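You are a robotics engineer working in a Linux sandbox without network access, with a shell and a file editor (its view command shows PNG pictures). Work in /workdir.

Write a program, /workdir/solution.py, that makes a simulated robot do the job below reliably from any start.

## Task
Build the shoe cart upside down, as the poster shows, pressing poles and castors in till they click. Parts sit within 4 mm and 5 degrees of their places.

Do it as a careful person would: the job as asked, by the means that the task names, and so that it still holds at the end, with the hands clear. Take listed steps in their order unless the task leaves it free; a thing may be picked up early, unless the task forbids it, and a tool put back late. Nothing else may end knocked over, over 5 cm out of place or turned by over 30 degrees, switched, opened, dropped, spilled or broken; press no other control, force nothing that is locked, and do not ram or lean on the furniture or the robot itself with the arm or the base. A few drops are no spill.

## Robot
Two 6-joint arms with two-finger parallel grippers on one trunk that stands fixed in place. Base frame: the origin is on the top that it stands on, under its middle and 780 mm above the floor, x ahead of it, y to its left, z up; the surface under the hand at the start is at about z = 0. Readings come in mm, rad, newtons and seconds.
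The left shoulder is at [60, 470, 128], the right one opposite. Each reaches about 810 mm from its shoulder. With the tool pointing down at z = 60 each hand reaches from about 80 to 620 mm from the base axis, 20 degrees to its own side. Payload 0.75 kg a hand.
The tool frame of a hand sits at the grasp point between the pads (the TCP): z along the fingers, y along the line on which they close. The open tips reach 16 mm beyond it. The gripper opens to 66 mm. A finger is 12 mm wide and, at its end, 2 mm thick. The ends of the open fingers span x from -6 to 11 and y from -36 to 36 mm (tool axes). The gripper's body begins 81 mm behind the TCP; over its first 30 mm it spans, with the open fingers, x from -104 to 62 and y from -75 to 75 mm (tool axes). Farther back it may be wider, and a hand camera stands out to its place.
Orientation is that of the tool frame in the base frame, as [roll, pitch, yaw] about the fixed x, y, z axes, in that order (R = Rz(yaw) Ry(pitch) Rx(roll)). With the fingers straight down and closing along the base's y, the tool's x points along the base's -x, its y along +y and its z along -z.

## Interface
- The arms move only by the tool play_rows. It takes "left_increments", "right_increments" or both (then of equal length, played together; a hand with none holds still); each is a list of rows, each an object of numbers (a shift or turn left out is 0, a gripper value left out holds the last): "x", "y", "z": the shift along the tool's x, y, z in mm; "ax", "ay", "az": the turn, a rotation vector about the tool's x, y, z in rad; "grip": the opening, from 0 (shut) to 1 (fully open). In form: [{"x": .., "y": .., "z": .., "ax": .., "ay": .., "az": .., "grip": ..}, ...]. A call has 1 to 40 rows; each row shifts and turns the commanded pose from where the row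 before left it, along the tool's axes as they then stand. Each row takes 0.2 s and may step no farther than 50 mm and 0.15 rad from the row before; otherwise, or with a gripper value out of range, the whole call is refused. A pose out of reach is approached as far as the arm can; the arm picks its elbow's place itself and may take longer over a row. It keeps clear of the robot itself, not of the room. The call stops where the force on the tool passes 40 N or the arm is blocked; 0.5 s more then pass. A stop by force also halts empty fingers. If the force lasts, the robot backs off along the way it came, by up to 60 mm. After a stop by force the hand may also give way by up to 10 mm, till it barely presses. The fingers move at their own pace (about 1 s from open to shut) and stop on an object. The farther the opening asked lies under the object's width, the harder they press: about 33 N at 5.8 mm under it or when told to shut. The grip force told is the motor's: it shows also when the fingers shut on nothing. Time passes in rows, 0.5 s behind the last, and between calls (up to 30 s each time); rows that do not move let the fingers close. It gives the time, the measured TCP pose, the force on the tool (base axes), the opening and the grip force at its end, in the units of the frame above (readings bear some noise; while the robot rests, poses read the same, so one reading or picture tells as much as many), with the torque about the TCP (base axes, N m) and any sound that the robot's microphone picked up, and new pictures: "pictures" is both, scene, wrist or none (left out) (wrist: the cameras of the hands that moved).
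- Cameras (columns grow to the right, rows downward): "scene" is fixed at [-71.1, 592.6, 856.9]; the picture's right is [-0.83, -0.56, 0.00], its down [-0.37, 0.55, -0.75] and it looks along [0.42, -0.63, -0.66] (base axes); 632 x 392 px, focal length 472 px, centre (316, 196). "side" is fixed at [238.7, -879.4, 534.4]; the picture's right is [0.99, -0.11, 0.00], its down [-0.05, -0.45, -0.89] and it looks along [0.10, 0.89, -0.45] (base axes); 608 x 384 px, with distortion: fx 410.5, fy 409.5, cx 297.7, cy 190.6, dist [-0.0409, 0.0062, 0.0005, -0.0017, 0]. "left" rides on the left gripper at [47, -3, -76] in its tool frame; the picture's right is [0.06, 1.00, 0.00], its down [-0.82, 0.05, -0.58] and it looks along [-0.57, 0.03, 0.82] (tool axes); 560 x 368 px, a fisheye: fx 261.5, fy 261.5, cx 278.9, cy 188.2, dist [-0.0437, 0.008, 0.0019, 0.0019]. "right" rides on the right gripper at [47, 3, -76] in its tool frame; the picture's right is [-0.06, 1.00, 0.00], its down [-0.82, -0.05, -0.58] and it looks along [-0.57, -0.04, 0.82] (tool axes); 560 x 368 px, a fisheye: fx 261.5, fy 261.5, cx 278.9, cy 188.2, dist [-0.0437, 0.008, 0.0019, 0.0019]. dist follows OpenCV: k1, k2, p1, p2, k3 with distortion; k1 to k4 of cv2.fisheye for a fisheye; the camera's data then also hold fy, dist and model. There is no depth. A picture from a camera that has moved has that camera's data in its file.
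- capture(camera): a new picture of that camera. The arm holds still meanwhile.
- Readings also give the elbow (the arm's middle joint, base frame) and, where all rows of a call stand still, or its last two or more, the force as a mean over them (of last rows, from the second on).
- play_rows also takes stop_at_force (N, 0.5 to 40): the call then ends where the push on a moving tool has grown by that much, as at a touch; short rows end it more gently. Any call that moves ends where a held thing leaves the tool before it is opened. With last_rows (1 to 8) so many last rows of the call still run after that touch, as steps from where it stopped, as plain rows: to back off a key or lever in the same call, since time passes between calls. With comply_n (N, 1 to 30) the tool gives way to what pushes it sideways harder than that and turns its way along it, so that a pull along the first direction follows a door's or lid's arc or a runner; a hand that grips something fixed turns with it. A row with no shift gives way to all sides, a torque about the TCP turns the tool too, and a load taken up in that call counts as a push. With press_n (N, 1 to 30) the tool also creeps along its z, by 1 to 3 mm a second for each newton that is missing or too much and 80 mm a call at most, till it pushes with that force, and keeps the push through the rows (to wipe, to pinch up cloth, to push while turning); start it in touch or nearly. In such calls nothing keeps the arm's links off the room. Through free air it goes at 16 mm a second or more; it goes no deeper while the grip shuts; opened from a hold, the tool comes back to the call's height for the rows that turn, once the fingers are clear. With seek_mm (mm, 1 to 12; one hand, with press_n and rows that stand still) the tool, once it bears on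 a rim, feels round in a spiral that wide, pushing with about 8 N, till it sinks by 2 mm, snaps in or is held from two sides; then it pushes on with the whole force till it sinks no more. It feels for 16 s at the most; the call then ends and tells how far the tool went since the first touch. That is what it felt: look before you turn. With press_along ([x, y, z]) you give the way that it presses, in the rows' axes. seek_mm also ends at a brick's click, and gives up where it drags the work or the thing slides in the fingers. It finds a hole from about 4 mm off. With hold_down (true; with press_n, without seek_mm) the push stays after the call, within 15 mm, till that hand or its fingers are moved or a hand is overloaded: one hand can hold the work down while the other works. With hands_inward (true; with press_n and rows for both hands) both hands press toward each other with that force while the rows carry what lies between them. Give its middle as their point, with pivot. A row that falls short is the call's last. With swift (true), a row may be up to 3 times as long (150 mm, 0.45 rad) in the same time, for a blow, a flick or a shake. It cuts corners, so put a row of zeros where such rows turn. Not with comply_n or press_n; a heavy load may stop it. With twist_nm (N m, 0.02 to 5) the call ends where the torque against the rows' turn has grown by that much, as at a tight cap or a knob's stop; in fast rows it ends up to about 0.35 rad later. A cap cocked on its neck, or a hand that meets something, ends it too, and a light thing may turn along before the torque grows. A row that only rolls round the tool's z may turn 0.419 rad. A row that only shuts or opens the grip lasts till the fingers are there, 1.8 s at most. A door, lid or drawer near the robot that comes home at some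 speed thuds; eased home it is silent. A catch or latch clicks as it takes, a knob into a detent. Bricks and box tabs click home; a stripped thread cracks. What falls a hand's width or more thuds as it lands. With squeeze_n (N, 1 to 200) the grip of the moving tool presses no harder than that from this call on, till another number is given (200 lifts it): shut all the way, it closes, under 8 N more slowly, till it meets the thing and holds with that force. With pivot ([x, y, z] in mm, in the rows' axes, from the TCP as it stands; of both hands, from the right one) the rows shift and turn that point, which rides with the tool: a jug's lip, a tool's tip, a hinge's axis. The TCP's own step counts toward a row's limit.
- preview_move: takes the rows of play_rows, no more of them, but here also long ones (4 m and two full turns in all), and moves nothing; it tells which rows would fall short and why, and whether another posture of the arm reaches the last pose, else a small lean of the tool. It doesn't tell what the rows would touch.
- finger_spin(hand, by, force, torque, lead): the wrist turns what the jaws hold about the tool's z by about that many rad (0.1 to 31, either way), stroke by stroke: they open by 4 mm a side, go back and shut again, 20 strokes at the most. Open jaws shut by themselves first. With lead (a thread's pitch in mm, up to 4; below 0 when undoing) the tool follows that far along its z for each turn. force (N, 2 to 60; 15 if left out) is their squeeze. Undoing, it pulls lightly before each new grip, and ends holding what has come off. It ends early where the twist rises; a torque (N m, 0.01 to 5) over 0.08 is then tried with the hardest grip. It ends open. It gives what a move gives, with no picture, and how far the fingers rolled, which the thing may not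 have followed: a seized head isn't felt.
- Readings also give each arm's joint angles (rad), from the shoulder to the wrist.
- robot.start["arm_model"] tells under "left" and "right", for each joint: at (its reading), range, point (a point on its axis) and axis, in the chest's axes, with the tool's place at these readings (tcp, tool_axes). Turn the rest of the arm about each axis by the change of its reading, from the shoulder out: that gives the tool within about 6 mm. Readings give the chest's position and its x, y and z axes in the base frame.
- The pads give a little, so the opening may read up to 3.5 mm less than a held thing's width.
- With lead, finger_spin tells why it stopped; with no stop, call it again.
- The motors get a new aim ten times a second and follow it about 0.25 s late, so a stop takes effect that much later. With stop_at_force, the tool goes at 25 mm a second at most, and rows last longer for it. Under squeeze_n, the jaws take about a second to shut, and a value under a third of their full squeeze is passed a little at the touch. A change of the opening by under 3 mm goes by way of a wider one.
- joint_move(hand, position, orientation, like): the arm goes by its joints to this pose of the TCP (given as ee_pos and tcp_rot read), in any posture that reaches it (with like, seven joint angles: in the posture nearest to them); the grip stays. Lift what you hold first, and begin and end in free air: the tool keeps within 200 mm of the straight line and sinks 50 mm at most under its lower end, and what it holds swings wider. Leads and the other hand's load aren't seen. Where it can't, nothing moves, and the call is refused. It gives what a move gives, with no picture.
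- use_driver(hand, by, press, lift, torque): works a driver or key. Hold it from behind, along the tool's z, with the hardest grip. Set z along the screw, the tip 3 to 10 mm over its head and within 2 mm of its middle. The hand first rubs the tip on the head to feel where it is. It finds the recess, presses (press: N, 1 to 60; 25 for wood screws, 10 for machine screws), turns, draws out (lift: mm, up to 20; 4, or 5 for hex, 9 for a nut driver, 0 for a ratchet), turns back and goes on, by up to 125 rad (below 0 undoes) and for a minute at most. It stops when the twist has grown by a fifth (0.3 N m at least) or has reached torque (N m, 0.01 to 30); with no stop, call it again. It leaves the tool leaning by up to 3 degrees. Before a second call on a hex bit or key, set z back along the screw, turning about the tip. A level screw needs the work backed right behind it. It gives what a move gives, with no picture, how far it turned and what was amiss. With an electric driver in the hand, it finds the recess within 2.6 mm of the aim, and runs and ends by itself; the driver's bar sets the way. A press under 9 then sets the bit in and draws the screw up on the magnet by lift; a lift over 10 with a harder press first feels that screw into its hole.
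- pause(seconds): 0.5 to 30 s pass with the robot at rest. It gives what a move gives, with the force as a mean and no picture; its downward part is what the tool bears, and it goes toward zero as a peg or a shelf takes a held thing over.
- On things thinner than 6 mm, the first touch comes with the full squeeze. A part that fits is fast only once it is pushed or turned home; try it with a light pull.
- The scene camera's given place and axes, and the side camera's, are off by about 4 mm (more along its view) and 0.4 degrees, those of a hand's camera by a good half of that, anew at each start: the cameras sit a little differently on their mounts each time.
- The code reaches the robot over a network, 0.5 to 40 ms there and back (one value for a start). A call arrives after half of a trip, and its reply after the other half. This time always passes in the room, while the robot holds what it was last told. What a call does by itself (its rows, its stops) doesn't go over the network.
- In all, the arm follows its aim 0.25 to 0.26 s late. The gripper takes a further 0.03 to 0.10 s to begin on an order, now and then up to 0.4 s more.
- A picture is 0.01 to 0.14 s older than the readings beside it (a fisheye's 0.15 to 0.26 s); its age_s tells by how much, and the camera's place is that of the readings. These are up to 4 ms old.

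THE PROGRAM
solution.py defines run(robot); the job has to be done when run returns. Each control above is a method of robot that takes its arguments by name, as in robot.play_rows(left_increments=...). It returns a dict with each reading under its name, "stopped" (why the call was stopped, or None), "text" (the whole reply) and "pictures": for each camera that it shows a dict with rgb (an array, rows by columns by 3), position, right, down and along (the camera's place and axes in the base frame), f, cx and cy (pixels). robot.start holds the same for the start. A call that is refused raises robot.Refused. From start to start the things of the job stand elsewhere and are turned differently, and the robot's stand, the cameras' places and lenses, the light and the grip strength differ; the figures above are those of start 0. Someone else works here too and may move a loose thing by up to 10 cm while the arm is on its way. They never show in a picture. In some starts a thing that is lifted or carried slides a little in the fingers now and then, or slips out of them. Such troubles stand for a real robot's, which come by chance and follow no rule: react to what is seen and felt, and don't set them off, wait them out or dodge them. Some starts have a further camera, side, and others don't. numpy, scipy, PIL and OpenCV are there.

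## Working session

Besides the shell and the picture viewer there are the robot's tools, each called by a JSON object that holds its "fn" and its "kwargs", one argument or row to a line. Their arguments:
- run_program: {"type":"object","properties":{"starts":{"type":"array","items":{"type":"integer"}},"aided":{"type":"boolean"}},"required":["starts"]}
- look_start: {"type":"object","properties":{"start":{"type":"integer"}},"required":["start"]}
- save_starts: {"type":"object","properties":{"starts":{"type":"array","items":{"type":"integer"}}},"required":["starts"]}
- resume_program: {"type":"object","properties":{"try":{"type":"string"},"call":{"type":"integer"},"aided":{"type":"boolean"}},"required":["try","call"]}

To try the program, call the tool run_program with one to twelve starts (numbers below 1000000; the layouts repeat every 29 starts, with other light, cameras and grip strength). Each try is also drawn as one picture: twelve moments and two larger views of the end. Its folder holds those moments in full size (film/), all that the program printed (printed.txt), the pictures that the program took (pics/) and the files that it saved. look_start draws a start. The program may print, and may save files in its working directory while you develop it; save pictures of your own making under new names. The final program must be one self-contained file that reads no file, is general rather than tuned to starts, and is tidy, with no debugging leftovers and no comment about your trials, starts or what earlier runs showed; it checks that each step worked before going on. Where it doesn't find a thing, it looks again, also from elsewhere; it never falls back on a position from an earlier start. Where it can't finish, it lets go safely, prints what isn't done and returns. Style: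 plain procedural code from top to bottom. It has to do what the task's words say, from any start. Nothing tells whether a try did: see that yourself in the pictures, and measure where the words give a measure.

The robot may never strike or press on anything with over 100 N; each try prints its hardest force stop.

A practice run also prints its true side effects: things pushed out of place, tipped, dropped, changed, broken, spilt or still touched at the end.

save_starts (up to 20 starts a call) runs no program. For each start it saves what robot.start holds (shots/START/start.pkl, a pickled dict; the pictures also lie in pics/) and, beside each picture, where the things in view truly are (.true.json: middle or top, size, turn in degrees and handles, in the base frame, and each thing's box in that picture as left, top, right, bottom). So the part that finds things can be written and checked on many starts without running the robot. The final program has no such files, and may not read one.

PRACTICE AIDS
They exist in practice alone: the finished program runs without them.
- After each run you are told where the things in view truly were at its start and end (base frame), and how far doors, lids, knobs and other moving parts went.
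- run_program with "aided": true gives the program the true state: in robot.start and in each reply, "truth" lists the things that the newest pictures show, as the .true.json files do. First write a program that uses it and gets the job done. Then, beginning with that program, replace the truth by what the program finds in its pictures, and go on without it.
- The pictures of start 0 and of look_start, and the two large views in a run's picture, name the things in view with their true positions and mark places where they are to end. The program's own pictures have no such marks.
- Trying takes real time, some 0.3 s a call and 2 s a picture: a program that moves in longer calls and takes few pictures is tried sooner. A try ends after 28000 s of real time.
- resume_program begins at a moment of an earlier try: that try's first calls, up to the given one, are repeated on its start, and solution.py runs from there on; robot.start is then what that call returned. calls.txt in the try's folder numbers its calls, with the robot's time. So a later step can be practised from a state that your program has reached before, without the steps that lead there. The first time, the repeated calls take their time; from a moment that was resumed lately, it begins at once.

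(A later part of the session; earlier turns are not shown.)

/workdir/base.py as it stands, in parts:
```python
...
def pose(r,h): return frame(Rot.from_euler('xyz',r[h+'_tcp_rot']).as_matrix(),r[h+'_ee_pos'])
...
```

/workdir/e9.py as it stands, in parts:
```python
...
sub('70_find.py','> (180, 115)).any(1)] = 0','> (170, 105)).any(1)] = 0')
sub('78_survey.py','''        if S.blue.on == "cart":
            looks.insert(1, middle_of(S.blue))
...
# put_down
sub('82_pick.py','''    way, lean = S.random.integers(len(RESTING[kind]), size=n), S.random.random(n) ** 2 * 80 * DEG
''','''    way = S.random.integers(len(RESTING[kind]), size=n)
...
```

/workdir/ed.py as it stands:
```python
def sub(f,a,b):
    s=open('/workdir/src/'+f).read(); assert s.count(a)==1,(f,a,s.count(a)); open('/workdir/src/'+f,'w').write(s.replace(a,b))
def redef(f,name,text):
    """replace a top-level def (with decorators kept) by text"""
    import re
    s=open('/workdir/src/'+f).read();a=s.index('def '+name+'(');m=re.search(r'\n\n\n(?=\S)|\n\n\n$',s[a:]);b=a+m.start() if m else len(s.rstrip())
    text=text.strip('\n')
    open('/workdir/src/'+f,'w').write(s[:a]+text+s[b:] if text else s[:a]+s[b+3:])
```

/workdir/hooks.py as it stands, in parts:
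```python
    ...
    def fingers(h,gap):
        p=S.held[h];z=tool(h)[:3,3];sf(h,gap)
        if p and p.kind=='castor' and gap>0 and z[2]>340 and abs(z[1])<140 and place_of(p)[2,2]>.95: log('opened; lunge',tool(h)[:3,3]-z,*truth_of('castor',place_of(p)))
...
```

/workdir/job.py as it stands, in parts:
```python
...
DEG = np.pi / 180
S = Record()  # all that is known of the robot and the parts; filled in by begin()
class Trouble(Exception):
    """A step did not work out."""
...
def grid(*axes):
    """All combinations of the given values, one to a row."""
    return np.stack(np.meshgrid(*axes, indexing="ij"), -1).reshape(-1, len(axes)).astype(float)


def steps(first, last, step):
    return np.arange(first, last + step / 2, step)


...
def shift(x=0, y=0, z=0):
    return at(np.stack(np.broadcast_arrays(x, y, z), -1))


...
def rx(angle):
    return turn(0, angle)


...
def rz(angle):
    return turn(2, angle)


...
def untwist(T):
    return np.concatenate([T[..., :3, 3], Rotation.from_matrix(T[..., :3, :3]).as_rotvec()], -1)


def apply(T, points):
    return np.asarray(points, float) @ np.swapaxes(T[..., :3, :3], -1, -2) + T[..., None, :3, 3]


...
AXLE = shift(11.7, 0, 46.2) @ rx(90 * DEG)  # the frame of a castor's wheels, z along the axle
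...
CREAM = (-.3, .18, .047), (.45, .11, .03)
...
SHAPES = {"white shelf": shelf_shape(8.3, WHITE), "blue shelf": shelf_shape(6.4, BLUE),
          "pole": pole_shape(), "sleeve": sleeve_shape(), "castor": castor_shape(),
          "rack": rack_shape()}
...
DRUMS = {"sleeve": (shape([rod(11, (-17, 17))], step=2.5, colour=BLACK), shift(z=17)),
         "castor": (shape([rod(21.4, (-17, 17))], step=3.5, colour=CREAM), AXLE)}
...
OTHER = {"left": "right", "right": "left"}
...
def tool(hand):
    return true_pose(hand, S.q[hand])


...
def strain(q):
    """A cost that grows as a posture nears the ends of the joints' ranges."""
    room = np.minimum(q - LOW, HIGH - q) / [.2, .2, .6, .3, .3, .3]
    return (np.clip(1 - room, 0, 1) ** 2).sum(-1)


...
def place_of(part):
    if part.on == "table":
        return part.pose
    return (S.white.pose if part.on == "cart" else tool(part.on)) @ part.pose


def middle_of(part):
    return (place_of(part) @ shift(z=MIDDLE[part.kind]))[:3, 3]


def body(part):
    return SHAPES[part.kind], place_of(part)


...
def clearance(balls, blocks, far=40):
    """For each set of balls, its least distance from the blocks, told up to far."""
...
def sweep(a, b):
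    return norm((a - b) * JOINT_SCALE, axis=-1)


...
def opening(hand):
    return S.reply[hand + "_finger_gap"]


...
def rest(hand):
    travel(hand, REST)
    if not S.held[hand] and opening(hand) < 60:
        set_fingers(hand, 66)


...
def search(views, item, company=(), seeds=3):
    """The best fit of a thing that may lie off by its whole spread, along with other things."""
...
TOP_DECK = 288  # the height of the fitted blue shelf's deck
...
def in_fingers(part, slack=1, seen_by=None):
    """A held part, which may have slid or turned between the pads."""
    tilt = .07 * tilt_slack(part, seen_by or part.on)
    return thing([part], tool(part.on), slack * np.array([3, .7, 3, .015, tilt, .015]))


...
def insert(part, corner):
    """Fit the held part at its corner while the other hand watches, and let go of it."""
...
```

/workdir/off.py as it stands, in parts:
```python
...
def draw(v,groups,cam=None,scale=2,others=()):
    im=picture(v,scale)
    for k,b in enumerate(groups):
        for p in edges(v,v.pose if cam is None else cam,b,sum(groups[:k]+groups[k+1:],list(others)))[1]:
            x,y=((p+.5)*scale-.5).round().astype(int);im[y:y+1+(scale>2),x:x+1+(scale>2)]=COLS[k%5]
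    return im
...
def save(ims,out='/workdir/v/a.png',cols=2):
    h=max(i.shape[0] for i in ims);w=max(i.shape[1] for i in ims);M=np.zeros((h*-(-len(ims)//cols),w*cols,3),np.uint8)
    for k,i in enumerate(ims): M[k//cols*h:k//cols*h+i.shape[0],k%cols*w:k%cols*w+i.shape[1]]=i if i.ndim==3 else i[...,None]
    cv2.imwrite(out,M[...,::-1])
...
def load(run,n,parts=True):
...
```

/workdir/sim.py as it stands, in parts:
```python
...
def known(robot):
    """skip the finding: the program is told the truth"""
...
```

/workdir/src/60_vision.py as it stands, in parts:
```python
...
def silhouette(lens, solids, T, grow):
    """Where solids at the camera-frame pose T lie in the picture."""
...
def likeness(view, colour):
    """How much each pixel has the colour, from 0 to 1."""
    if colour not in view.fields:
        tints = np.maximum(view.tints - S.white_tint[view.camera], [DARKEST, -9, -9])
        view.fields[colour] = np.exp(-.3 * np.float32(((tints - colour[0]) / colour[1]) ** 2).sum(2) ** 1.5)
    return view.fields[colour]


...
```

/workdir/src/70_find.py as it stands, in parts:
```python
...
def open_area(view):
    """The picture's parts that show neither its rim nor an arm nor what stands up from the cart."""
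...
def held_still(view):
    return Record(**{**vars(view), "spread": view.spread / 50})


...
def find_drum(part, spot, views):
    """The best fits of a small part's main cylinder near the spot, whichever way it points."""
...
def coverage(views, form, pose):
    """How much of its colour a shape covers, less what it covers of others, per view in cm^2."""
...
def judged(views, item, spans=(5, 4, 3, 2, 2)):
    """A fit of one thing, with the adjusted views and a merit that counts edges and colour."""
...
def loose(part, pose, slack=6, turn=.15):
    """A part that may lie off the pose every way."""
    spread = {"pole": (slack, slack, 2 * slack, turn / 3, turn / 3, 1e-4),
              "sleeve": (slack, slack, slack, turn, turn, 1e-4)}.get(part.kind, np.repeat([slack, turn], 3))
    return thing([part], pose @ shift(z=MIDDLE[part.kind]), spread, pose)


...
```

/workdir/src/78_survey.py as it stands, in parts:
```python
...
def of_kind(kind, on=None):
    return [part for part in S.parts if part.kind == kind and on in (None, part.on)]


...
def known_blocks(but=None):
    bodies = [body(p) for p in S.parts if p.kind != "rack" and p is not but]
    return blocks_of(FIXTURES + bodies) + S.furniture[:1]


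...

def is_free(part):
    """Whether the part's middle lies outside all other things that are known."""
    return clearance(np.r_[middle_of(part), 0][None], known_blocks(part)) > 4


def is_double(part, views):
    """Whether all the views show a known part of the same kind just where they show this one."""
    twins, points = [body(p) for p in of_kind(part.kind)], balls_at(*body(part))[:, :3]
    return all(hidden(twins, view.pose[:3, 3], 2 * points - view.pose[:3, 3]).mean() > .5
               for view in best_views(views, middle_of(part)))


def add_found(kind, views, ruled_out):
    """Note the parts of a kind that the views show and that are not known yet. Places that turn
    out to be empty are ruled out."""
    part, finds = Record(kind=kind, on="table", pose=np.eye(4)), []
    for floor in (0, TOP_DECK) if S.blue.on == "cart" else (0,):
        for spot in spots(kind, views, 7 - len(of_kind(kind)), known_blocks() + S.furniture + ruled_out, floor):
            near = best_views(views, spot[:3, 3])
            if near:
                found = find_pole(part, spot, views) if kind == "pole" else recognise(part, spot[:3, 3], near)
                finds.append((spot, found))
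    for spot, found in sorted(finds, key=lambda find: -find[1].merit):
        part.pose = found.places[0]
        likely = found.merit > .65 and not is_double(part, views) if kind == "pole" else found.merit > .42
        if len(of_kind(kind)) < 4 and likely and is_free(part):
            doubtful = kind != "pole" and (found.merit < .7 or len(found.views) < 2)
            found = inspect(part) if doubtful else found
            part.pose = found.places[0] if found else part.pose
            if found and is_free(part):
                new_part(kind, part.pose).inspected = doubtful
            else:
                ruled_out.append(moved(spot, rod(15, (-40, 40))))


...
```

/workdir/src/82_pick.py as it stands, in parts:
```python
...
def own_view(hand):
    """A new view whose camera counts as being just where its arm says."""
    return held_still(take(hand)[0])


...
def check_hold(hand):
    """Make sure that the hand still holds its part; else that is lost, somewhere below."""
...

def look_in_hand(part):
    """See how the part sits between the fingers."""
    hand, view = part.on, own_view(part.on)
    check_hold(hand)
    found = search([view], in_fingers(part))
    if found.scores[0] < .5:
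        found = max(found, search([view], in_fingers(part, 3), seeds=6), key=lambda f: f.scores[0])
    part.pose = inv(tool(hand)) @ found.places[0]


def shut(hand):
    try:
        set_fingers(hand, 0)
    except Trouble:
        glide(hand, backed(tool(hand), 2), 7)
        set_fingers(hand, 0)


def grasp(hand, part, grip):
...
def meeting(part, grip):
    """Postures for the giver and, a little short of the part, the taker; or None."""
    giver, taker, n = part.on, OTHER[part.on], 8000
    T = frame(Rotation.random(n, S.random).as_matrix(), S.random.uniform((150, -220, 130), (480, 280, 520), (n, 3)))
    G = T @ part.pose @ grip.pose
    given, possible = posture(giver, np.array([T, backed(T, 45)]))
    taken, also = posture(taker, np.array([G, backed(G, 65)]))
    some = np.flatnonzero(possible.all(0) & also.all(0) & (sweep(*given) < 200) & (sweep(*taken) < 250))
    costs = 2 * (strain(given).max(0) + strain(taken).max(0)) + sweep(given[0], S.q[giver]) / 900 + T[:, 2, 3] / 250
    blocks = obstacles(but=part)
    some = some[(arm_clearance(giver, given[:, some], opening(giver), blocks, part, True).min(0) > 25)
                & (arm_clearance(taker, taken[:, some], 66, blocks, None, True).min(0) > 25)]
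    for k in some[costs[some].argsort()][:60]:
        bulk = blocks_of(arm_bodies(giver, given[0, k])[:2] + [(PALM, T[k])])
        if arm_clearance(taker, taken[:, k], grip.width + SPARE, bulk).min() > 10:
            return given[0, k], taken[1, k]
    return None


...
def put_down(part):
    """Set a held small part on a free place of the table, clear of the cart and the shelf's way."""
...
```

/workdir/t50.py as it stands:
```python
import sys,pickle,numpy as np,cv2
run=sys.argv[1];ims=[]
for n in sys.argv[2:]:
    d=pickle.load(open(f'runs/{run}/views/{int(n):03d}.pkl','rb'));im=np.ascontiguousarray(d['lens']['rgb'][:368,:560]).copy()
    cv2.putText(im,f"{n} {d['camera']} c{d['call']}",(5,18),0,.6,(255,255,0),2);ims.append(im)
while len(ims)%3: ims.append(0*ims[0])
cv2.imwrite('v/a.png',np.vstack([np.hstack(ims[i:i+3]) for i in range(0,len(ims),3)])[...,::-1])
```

View /workdir/v/a.png

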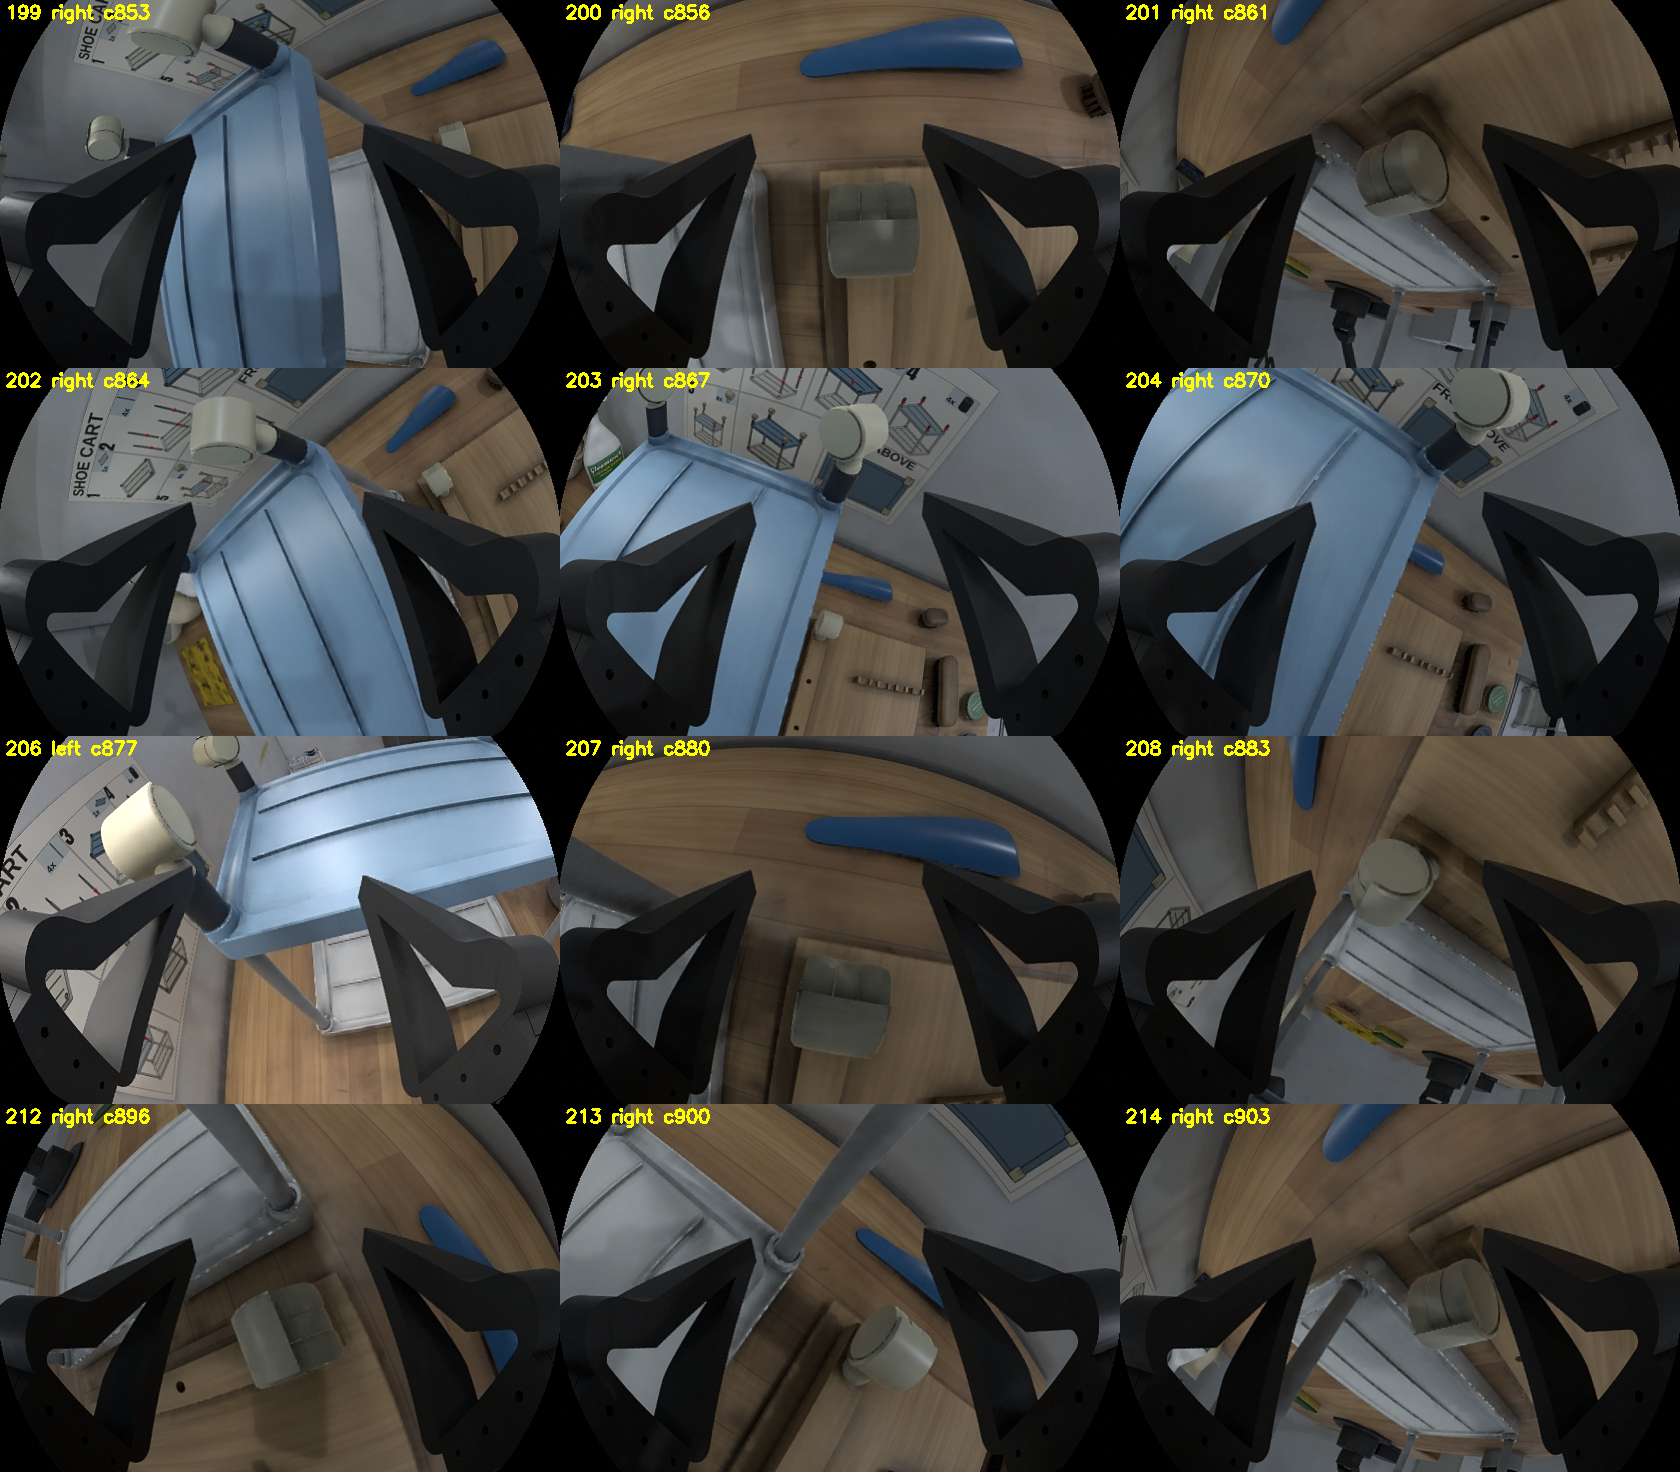

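```bash
cd /workdir && cat > /tmp/e.py <<'EOF'
import sys;sys.path.insert(0,'/workdir')
from ed import *
redef('70_find.py','recognise','''
def fits_round(part, drum, views):
    """Fits of a small part in the likeliest ways in which it can be turned with its drum at that pose."""
    turns = grid((0, 180), steps(0, 345, 15)) * DEG if part.kind == "castor" else np.zeros((1, 2))
    poses = drum @ rx(turns[:, 0]) @ rz(turns[:, 1]) @ inv(DRUMS[part.kind][1])
    suits = np.array([coverage(views, SHAPES[part.kind], T) - 9 * (T[2, 3] < -10) for T in poses])
    return [judged(views, loose(part, T)) for T in poses[(-suits).argsort()[:8]]]


def recognise(part, spot, views):
    """The best fit of a small part however it lies near the spot, and its lead over other poses."""
    form = SHAPES[part.kind]
    fits = [f for drum in find_drum(part, spot, views)[:2] for f in fits_round(part, drum.poses[0], drum.views)]
    outline = np.array([f.tally[..., 1].sum() + 1 for f in fits])
    ranks = np.array([(f.merit - .4) * length / outline.mean() + coverage(f.views, form, f.places[0]) / 20
                      for f, length in zip(fits, outline)])
    best = fits[ranks.argmax()]
    unlike = [norm(untwist(inv(best.places[0]) @ f.places[0])[3:]) > 25 * DEG for f in fits]
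    best.lead = ranks.max() - ranks[unlike].max(initial=0) if part.kind == "castor" else 1
    return best
''')
EOF
python /tmp/e.py; cat > t98.py <<'EOF'
from off import *
import re,sys
from multiprocessing import Pool
def one(a):
    run,n=a
    v=held_still(load(run,n));ps=[p for p in S.parts if p.was==v.camera]
    if not ps or ps[0].kind!='castor': return
    p=ps[0];h=v.camera;p.pose=inv(tool(h))@p.pose;p.on=h;S.held[h]=p
    f=search([v],in_fingers(p));P=f.places[0]
    own=judged([v],loose(p,P))
    alts=[g for g in fits_round(p,P@AXLE,[v]) if norm(untwist(inv(P)@g.places[0])[3:])>25*DEG]
    t=min([t for t in v.truth if t['name']=='castor'],key=lambda t:norm((P@shift(11.7,0,22))[:3,3]-t['centre']))
    e=lambda P:norm((P@shift(11.7,0,22))[:3,3]-t['centre'])
    s='%s v%d gap %.0f sc %.2f merit %.2f cov %.1f n %.0f err %.0f'%(run,n,opening(h),f.scores[0],own.merit,coverage([v],SHAPES['castor'],own.places[0]),own.tally[...,1].sum(),e(P))
    if alts:
        g=max(alts,key=lambda g:g.merit);s+=' | alt merit %.2f cov %.1f n %.0f err %.0f turn %.0f'%(g.merit,coverage([v],SHAPES['castor'],g.places[0]),g.tally[...,1].sum(),e(g.places[0]),norm(untwist(inv(P)@g.places[0])[3:])/DEG)
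        return g.merit-own.merit,s
    return -1,s
jobs=[]
for f in sorted(glob.glob('runs/03[345]*/out.txt')):
    txt=open(f).read();txt=txt[txt.find('castor@'):]
    jobs+=[(f.split('/')[1],int(n)) for n,g in re.findall(r'look_in_hand v(\d+).*gap ([\d.]+)',txt) if float(g)>30 or float(g)<10]
R=sorted(filter(None,Pool(2).map(one,jobs)),reverse=True);print(len(R))
for d,s in R[:22]: print('%.2f'%d,s)
print('low');
for d,s in R[22:]:
    if float(s.split()[5])<.48 or float(s.split()[13])>14: print('%.2f'%d,s)
EOF
time timeout 200 python t98.py
```

```text
114
0.36 035_start38 v183 gap 34 sc 0.26 merit 0.33 cov 11.4 n 80 err 36 | alt merit 0.69 cov 14.2 n 77 err 6 turn 177
0.29 035_start38 v177 gap 34 sc 0.34 merit 0.37 cov 4.4 n 77 err 38 | alt merit 0.66 cov 7.0 n 74 err 5 turn 179
0.27 035_start38 v172 gap 34 sc 0.31 merit 0.39 cov 9.9 n 68 err 43 | alt merit 0.66 cov 13.8 n 52 err 26 turn 179
0.24 035_start44 v147 gap 41 sc 0.26 merit 0.32 cov 18.7 n 120 err 9 | alt merit 0.57 cov 17.3 n 63 err 45 turn 179
0.21 035_start44 v145 gap 41 sc 0.27 merit 0.38 cov 18.5 n 120 err 8 | alt merit 0.59 cov 17.3 n 60 err 45 turn 178
0.20 033_start50 v157 gap 34 sc 0.34 merit 0.45 cov 13.3 n 70 err 9 | alt merit 0.65 cov 13.3 n 52 err 23 turn 74
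0.19 033_start50 v145 gap 6 sc 0.57 merit 0.66 cov 9.8 n 99 err 4 | alt merit 0.85 cov 9.7 n 76 err 42 turn 179
0.19 034_start31 v130 gap 34 sc 0.35 merit 0.46 cov 11.8 n 76 err 6 | alt merit 0.65 cov 11.9 n 60 err 24 turn 60
0.16 033_start50 v144 gap 6 sc 0.53 merit 0.66 cov 10.6 n 95 err 9 | alt merit 0.82 cov 10.6 n 73 err 46 turn 179
0.12 034_start31 v133 gap 4 sc 0.41 merit 0.54 cov 5.0 n 56 err 4 | alt merit 0.66 cov 5.0 n 37 err 46 turn 178
0.12 035_start44 v144 gap 41 sc 0.21 merit 0.27 cov 17.2 n 107 err 10 | alt merit 0.39 cov 14.2 n 62 err 43 turn 177
0.11 035_start40 v180 gap 7 sc 0.62 merit 0.71 cov 0.9 n 72 err 3 | alt merit 0.82 cov 1.0 n 39 err 46 turn 180
0.09 033_start54 v166 gap 6 sc 0.58 merit 0.74 cov 14.9 n 72 err 3 | alt merit 0.82 cov 13.4 n 49 err 39 turn 178
0.08 034_start31 v129 gap 34 sc 0.52 merit 0.71 cov 14.0 n 77 err 6 | alt merit 0.78 cov 14.0 n 57 err 18 turn 33
0.07 035_start44 v153 gap 3 sc 0.50 merit 0.66 cov 5.0 n 103 err 10 | alt merit 0.73 cov 5.5 n 84 err 53 turn 179
0.07 034_start31 v165 gap 7 sc 0.58 merit 0.69 cov 11.6 n 71 err 9 | alt merit 0.76 cov 11.4 n 53 err 45 turn 179
0.07 034_start29 v124 gap 7 sc 0.63 merit 0.76 cov 0.1 n 36 err 4 | alt merit 0.83 cov 0.3 n 25 err 36 turn 180
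0.07 035_start40 v165 gap 7 sc 0.58 merit 0.78 cov 10.3 n 99 err 5 | alt merit 0.85 cov 9.8 n 77 err 47 turn 179
0.06 034_start35 v147 gap 35 sc 0.44 merit 0.59 cov 9.9 n 84 err 4 | alt merit 0.66 cov 10.1 n 57 err 26 turn 75
0.04 034_start31 v118 gap 41 sc 0.56 merit 0.75 cov 8.4 n 113 err 5 | alt merit 0.78 cov 8.4 n 100 err 51 turn 180
0.04 035_start40 v166 gap 7 sc 0.61 merit 0.79 cov 11.6 n 99 err 5 | alt merit 0.82 cov 10.8 n 77 err 45 turn 180
0.03 033_start51 v146 gap 7 sc 0.63 merit 0.76 cov 12.9 n 72 err 4 | alt merit 0.79 cov 13.1 n 42 err 41 turn 180
low
0.03 035_start38 v182 gap 34 sc 0.25 merit 0.32 cov 1.1 n 73 err 45 | alt merit 0.35 cov 5.2 n 65 err 10 turn 179
0.03 034_start31 v134 gap 4 sc 0.42 merit 0.53 cov 5.5 n 65 err 8 | alt merit 0.55 cov 5.4 n 49 err 22 turn 178
0.01 035_start38 v168 gap 42 sc 0.47 merit 0.57 cov 0.2 n 102 err 36 | alt merit 0.57 cov -0.1 n 97 err 29 turn 30
0.00 033_start54 v134 gap 6 sc 0.47 merit 0.79 cov 15.6 n 111 err 7 | alt merit 0.79 cov 15.4 n 106 err 52 turn 180
0.00 033_start51 v157 gap 7 sc 0.42 merit 0.73 cov 13.5 n 102 err 7 | alt merit 0.73 cov 12.1 n 77 err 51 turn 178
0.00 033_start50 v176 gap 6 sc 0.37 merit 0.70 cov 11.5 n 98 err 2 | alt merit 0.70 cov 10.8 n 67 err 41 turn 180
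-0.01 034_start42 v181 gap 34 sc 0.44 merit 0.72 cov 14.9 n 78 err 5 | alt merit 0.71 cov 14.2 n 51 err 26 turn 58
-0.04 035_start44 v148 gap 41 sc 0.26 merit 0.32 cov 19.3 n 115 err 12 | alt merit 0.28 cov 17.6 n 63 err 51 turn 178
-0.04 035_start38 v167 gap 42 sc 0.55 merit 0.68 cov 2.1 n 100 err 42 | alt merit 0.64 cov 1.9 n 106 err 26 turn 180
-0.11 035_start43 v165 gap 34 sc 0.46 merit 0.64 cov 14.3 n 74 err 9 | alt merit 0.53 cov 13.9 n 66 err 15 turn 27
-0.13 033_start51 v141 gap 34 sc 0.42 merit 0.61 cov 12.2 n 76 err 3 | alt merit 0.47 cov 11.2 n 59 err 10 turn 28
-0.14 034_start31 v152 gap 35 sc 0.47 merit 0.68 cov -3.2 n 71 err 9 | alt merit 0.54 cov -3.7 n 67 err 5 turn 25
-0.17 035_start44 v163 gap 34 sc 0.47 merit 0.75 cov 15.9 n 77 err 6 | alt merit 0.58 cov 14.5 n 62 err 31 turn 91
-0.18 034_start42 v174 gap 34 sc 0.43 merit 0.71 cov 13.3 n 83 err 9 | alt merit 0.54 cov 12.3 n 62 err 39 turn 88
-0.18 035_start43 v172 gap 34 sc 0.44 merit 0.71 cov 16.0 n 78 err 8 | alt merit 0.53 cov 14.7 n 76 err 17 turn 27
-0.20 035_start44 v152 gap 3 sc 0.42 merit 0.68 cov 5.9 n 104 err 7 | alt merit 0.48 cov 5.8 n 89 err 45 turn 170
-0.28 033_start50 v188 gap 35 sc 0.34 merit 0.57 cov 8.8 n 67 err 7 | alt merit 0.29 cov 8.0 n 92 err 34 turn 179
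-0.34 035_start44 v171 gap 34 sc 0.47 merit 0.70 cov 17.3 n 68 err 6 | alt merit 0.36 cov 15.8 n 75 err 15 turn 27
-0.34 034_start35 v155 gap 34 sc 0.47 merit 0.70 cov 9.4 n 66 err 4 | alt merit 0.36 cov 8.2 n 88 err 26 turn 180
real	0m17.059s
user	0m29.216s
sys	0m0.904s
```

```bash
cd /workdir && cat > /tmp/e.py <<'EOF'
import sys;sys.path.insert(0,'/workdir')
from ed import *
redef('70_find.py','coverage','''
def coverage(views, part, pose):
    """How much of its colour a part at the pose covers, less what it covers of others, per view
    in cm^2. Where other parts of its kind are known to be, nothing counts."""
    form, total = SHAPES[part.kind], 0
    for view in views:
        local = inv(view.pose) @ pose
        if ("cover", form.colour) not in view.fields:
            cover = np.clip(5 * likeness(view, form.colour) - 1, -1, 1) * open_area(view)
            for twin in [p for p in of_kind(part.kind) if p is not part and norm(middle_of(p) - pose[:3, 3]) < 120]:
                cover[silhouette(view.lens, form.solids, inv(view.pose) @ place_of(twin), 0)] = 0
            view.fields["cover", form.colour] = cover
        inside = silhouette(view.lens, form.solids[:3], local, 0)
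        pixel = norm(apply(local, [form.solids[0].middle])) / view.lens["f"]
        total += view.fields["cover", form.colour][inside].sum() * pixel ** 2
    return total / 100 / len(views)
''')
sub('70_find.py','coverage(views, SHAPES[part.kind], T)','coverage(views, part, T)')
sub('70_find.py','coverage(f.views, form, f.places[0])','coverage(f.views, part, f.places[0])')
sub('70_find.py','''    form = SHAPES[part.kind]
    fits = [f for drum''','''    fits = [f for drum''')
sub('78_survey.py','''        likely = found.merit > .65 and not is_double(part, views) if kind == "pole" else found.merit > .42
''','''        likely = found.merit > (.65 if kind == "pole" else .42) and not is_double(part, views)
''')
redef('82_pick.py','look_in_hand','''
def look_in_hand(part):
    """See how the part sits between the fingers. A castor whose stem turns out to point quite
    another way is laid down, to be looked at anew."""
    hand, view = part.on, own_view(part.on)
    check_hold(hand)
    found = search([view], in_fingers(part))
    if found.scores[0] < .5:
        found = max(found, search([view], in_fingers(part, 3), seeds=6), key=lambda f: f.scores[0])
    part.pose = inv(tool(hand)) @ found.places[0]
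    if part.kind == "castor" and found.scores[0] < .4:
        turned = max(fits_round(part, place_of(part) @ AXLE, [view]), key=lambda f: f.merit).places[0]
        if coverage([view], part, turned) > coverage([view], part, place_of(part)) + 1.5:
            part.pose = inv(tool(hand)) @ turned
            rest(OTHER[hand])
            put_down(part)
            raise Trouble("the castor was not turned as it had seemed")
''')
sub('82_pick.py','''    costs = 2 * (strain(given).max(0) + strain(taken).max(0)) + sweep(given[0], S.q[giver]) / 900 + T[:, 2, 3] / 250
''','''    costs = 2 * (strain(given).max(0) + strain(taken).max(0)) + sweep(given[0], S.q[giver]) / 900
    costs += T[:, 2, 3] / 250 + np.maximum(300 - T[:, 0, 3], 0) / 100  # what slips should stay on the table
''')
EOF
python /tmp/e.py; grep -n "def silhouette" -A16 src/60_vision.py; cat > t99.py <<'EOF'
from off import *
vs=[load('035_start38',n) for n in (162,163,164)]
part=Record(kind='castor',on='table',pose=np.eye(4))
print([(t['centre'],t['tilt'],t['yaw']) for t in vs[-1].truth if t['name']=='castor'])
ims=[]
for k in (2,3):
    f=recognise(part,np.array([313.6,-227.2,24.7]),vs[:k]);print(f.places[0][:3,3],(f.places[0]@shift(11.7,0,22))[:3,3],f.merit,f.lead)
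    ims+=[draw(v,[[(SHAPES['castor'],f.places[0])],[body(p) for p in of_kind('castor')]],scale=1) for v in f.views]
ims.append((127+127*vs[1].fields['cover',CREAM]).astype(np.uint8))
save(ims,cols=3)
def insp(p): print('   inspect',middle_of(p));return None
job.inspect=insp
for run,ns in (('035_start40',(198,199,206)),('035_start40',(211,)),('035_start38',(138,145,158)),('035_start38',(161,))):
    vs=[];ruled=[]
    for n in ns:
        vs.append(load(run,n));S.blue.on='cart';S.blue.pose=inv(S.white.pose)@S.blue.pose;k=len(S.parts)
        print(run,n);job.add_found('castor',vs,ruled);print('   new',[middle_of(p) for p in S.parts[k:]])
EOF
time timeout 200 python t99.py
```

```text
39:def silhouette(lens, solids, T, grow):
40-    """Where solids at the camera-frame pose T lie in the picture."""
41-    mask = np.zeros(lens["rgb"].shape[:2], np.uint8)
42-    share = np.linspace(0, 1, 5)[:, None, None]
43-    for solid in solids:
44-        points = solid.edges[:, 0] * share + solid.edges[:, 1] * (1 - share)
45-        pixels = project(lens, apply(T, points.reshape(-1, 3)))
46-        cv2.fillConvexPoly(mask, cv2.convexHull(pixels.round().astype(np.int32)), 1)
47-    return cv2.dilate(mask, cv2.getStructuringElement(cv2.MORPH_ELLIPSE, (2 * grow + 1,) * 2)) > 0
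48-
49-
50-def free_area(hand, gap, tips_free=False):
51-    """The part of a hand camera's picture that shows neither its fingers nor the lens's rim."""
52-    lens, area = S.lenses[hand], np.zeros(S.lenses[hand]["rgb"].shape[:2], np.float32)
53-    rows, columns = np.indices(area.shape)
54-    area[3:-3, 3:-3] = (np.hypot(columns - lens["cx"], rows - lens["cy"]) <= 272)[3:-3, 3:-3]
55-    fingers = finger_shape(round(gap)).solids[2 * tips_free:]
[([275.0, -212.0, 26.0], 25, -5.0), ([325.0, -243.0, 26.0], 90, 128.0), ([620.0, -223.0, 8.0], 52, -11.0), ([457.0, -225.0, 16.0], 52, -115.0)]
[ 347.6  -259.34   27.8 ] [ 326.11 -246.75   27.3 ] 0.6450551387014164 0.03939849185399791
[ 349.1  -258.34   27.14] [ 327.33 -246.23   26.7 ] 0.6383842573490535 0.02109583994678843
035_start40 198
   new []
035_start40 199
   inspect [453.49 -74.72 350.1 ]
   new []
035_start40 206
   new [array([ 542.85, -173.77,   33.35])]
035_start40 211
   new []
035_start38 138
   inspect [ 329.06 -178.97   37.29]
   new []
035_start38 145
   inspect [ 312.88 -179.28    8.33]
   inspect [374.85 -49.99 340.96]
   inspect [434.39  43.31 360.87]
   inspect [393.6  -43.02 331.28]
   inspect [440.95  76.59 342.82]
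   new []
035_start38 158
   inspect [380.97 -44.1  334.06]
   inspect [ 284.23 -224.8    60.01]
   inspect [440.94  38.1  357.99]
   new []
035_start38 161
   inspect [ 306.92 -215.89   23.3 ]
   inspect [ 321.01 -242.22   61.96]
   new []
real	0m31.494s
user	0m30.076s
sys	0m0.289s
```

View /workdir/v/a.png

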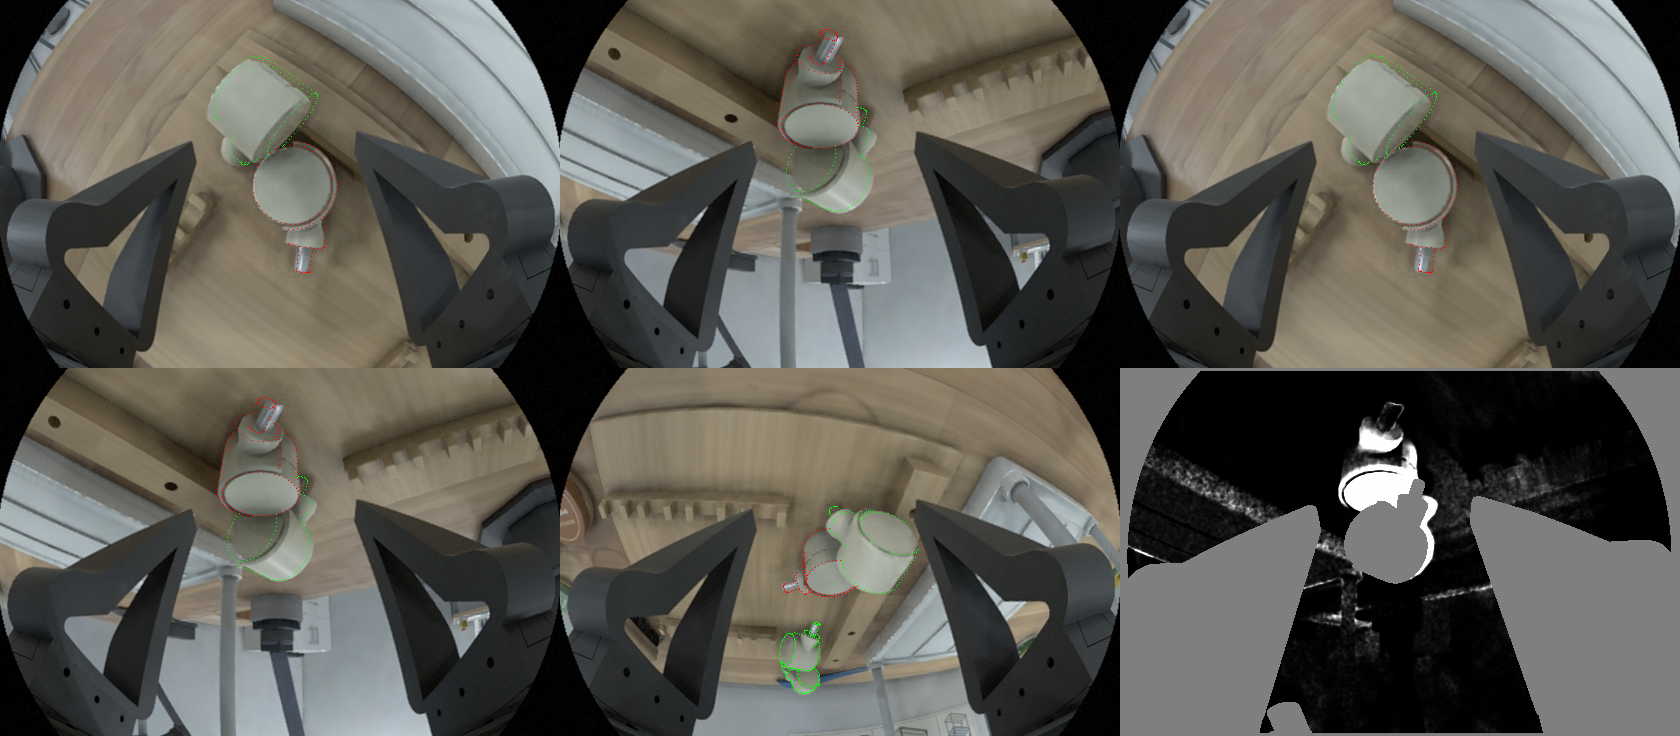

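```bash
cd /workdir && cat > /tmp/e.py <<'EOF'
import sys;sys.path.insert(0,'/workdir')
from ed import *
sub('70_find.py','''            for twin in [p for p in of_kind(part.kind) if p is not part and norm(middle_of(p) - pose[:3, 3]) < 120]:
                cover[silhouette(view.lens, form.solids, inv(view.pose) @ place_of(twin), 0)] = 0
''','''            twins = [inv(view.pose) @ place_of(p) for p in of_kind(part.kind) if p is not part]
            for T in [T for T in twins if T[2, 3] > 70]:
                cover[silhouette(view.lens, form.solids, T, 3)] = 0
''')
sub('78_survey.py','''def is_free(part):
    """Whether the part's middle lies outside all other things that are known."""
    return clearance(np.r_[middle_of(part), 0][None], known_blocks(part)) > 4
''','''def is_free(part):
    """Whether the part's middle lies outside all other things that are known."""
    return clearance(np.r_[middle_of(part), 0][None], known_blocks(part)) > 4


def has_neighbour(part):
    return any(norm(middle_of(p) - middle_of(part)) < 60 for p in of_kind(part.kind))
''')
sub('78_survey.py','''(found.merit < .7 or len(found.views) < 2)''','''(found.merit < .7 or len(found.views) < 2 or has_neighbour(part))''')
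EOF
python /tmp/e.py; sed -i "s/def insp(p): print('   inspect',middle_of(p));return None/import sys\ndef insp(p): f=sys._getframe(1).f_locals['found'];print('   inspect',middle_of(p),round(f.merit,2),len(f.views),'cov',round(coverage(f.views,p,f.places[0]),1));return None/" t99.py; time timeout 200 python t99.py; grep -n "FOOTPRINT" -A3 src/70_find.py | head; grep -n "^MIDDLE" src/*.py
```

```text
[([275.0, -212.0, 26.0], 25, -5.0), ([325.0, -243.0, 26.0], 90, 128.0), ([620.0, -223.0, 8.0], 52, -11.0), ([457.0, -225.0, 16.0], 52, -115.0)]
[ 347.6  -259.34   27.8 ] [ 326.11 -246.75   27.3 ] 0.6450551387014164 0.04108612502418785
[ 349.1  -258.34   27.14] [ 327.33 -246.23   26.7 ] 0.6383842573490535 0.020998071185571843
035_start40 198
   new []
035_start40 199
   inspect [453.49 -74.72 350.1 ] 0.52 1 cov -6.5
   new []
035_start40 206
   inspect [ 542.85 -173.77   33.35] 0.9 2 cov -4.1
   inspect [465.32 -74.86 350.4 ] 0.46 1 cov -6.5
   new []
035_start40 211
   new []
035_start38 138
   inspect [ 330.1  -179.07   38.47] 0.82 1 cov 16.3
   new []
035_start38 145
   inspect [ 312.88 -179.28    8.33] 0.61 2 cov -0.3
   inspect [374.85 -49.99 340.96] 0.57 1 cov -5.8
   inspect [434.39  43.31 360.87] 0.52 1 cov 3.4
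   inspect [393.6  -43.02 331.28] 0.49 1 cov -11.3
   inspect [440.95  76.59 342.82] 0.47 1 cov 5.9
   new []
035_start38 158
   inspect [380.97 -44.1  334.06] 0.58 1 cov -6.9
   inspect [440.94  38.1  357.99] 0.45 1 cov 4.6
   new []
035_start38 161
   inspect [ 306.92 -215.89   23.3 ] 0.75 1 cov 12.5
   inspect [ 307.23 -235.18   52.71] 0.52 1 cov 8.9
   new []
4:FOOTPRINT = {"white shelf": ((24,), 180, 115, 15), "blue shelf": ((24,), 180, 115, 15),
5-             "pole": ((10, 28), 130, 7, 12), "sleeve": ((14, 25, 36), 11, 11, 14),
6-             "castor": ((26, 44, 62), 18, 18, 18)}
7-CELL = 3
--
70:    heights, length, width, margin = FOOTPRINT[kind]
71-    heights = floor + np.array(heights)
72-    cells, count_out = grid(TABLE_X, TABLE_Y, [24]), int((np.hypot(length, width) + margin) / CELL)
73-    side = CELL * steps(-count_out, count_out, 1)
--
src/40_paths.py:4:MIDDLE = {"white shelf": 17, "blue shelf": 17, "pole": 154, "sleeve": 17, "castor": 40, "rack": 0}
real	0m28.248s
user	0m27.905s
sys	0m0.246s
```

```bash
cd /workdir && cat > /tmp/e.py <<'EOF'
import sys;sys.path.insert(0,'/workdir')
from ed import *
sub('78_survey.py','''        likely = found.merit > (.65 if kind == "pole" else .42) and not is_double(part, views)
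        if len(of_kind(kind)) < 4 and likely and is_free(part):
''','''        least = .65 if kind == "pole" else .6 if spot[2, 3] > TOP_DECK else .42
        if len(of_kind(kind)) < 4 and found.merit > least and is_free(part) and not is_double(part, views):
''')
EOF
python /tmp/e.py; python t50.py 035_start38 138 139 140 186 187 188 189 191 194 195 196 197; cat src/10_geometry.py | head -30; cat build.py; python -c "import build"; awk 'length>120' job.py | wc -l;  awk 'length>110' job.py | wc -l; python -m pyflakes job.py 2>&1 | head
```

```text
"""Builds the shoe cart upside down: four poles into the white shelf, the blue shelf onto the
poles, then a sleeve and a castor at each corner.

Everything is located by fitting shape models to the edges in the pictures. The same fits
calibrate the arms, and guide each part onto its seat while the free hand's camera watches.
Lengths are in mm, angles in rad, and poses are 4x4 matrices (or stacks of them).
"""
from functools import lru_cache
from itertools import permutations, product
from types import SimpleNamespace as Record

import cv2
import numpy as np
from numpy.linalg import inv, norm
from scipy.optimize import least_squares
from scipy.spatial import ConvexHull
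from scipy.spatial.transform import Rotation

DEG = np.pi / 180
S = Record()  # all that is known of the robot and the parts; filled in by begin()


class Trouble(Exception):
    """A step did not work out."""


class Stuck(Exception):
    """There is no use in trying again."""


import glob
src=''.join(open(f).read() for f in sorted(glob.glob('/workdir/src/[0-9]*.py'))).rstrip()+'\n'
open('/workdir/job.py','w').write(src)
0
26
python3.13: No module named pyflakes
```

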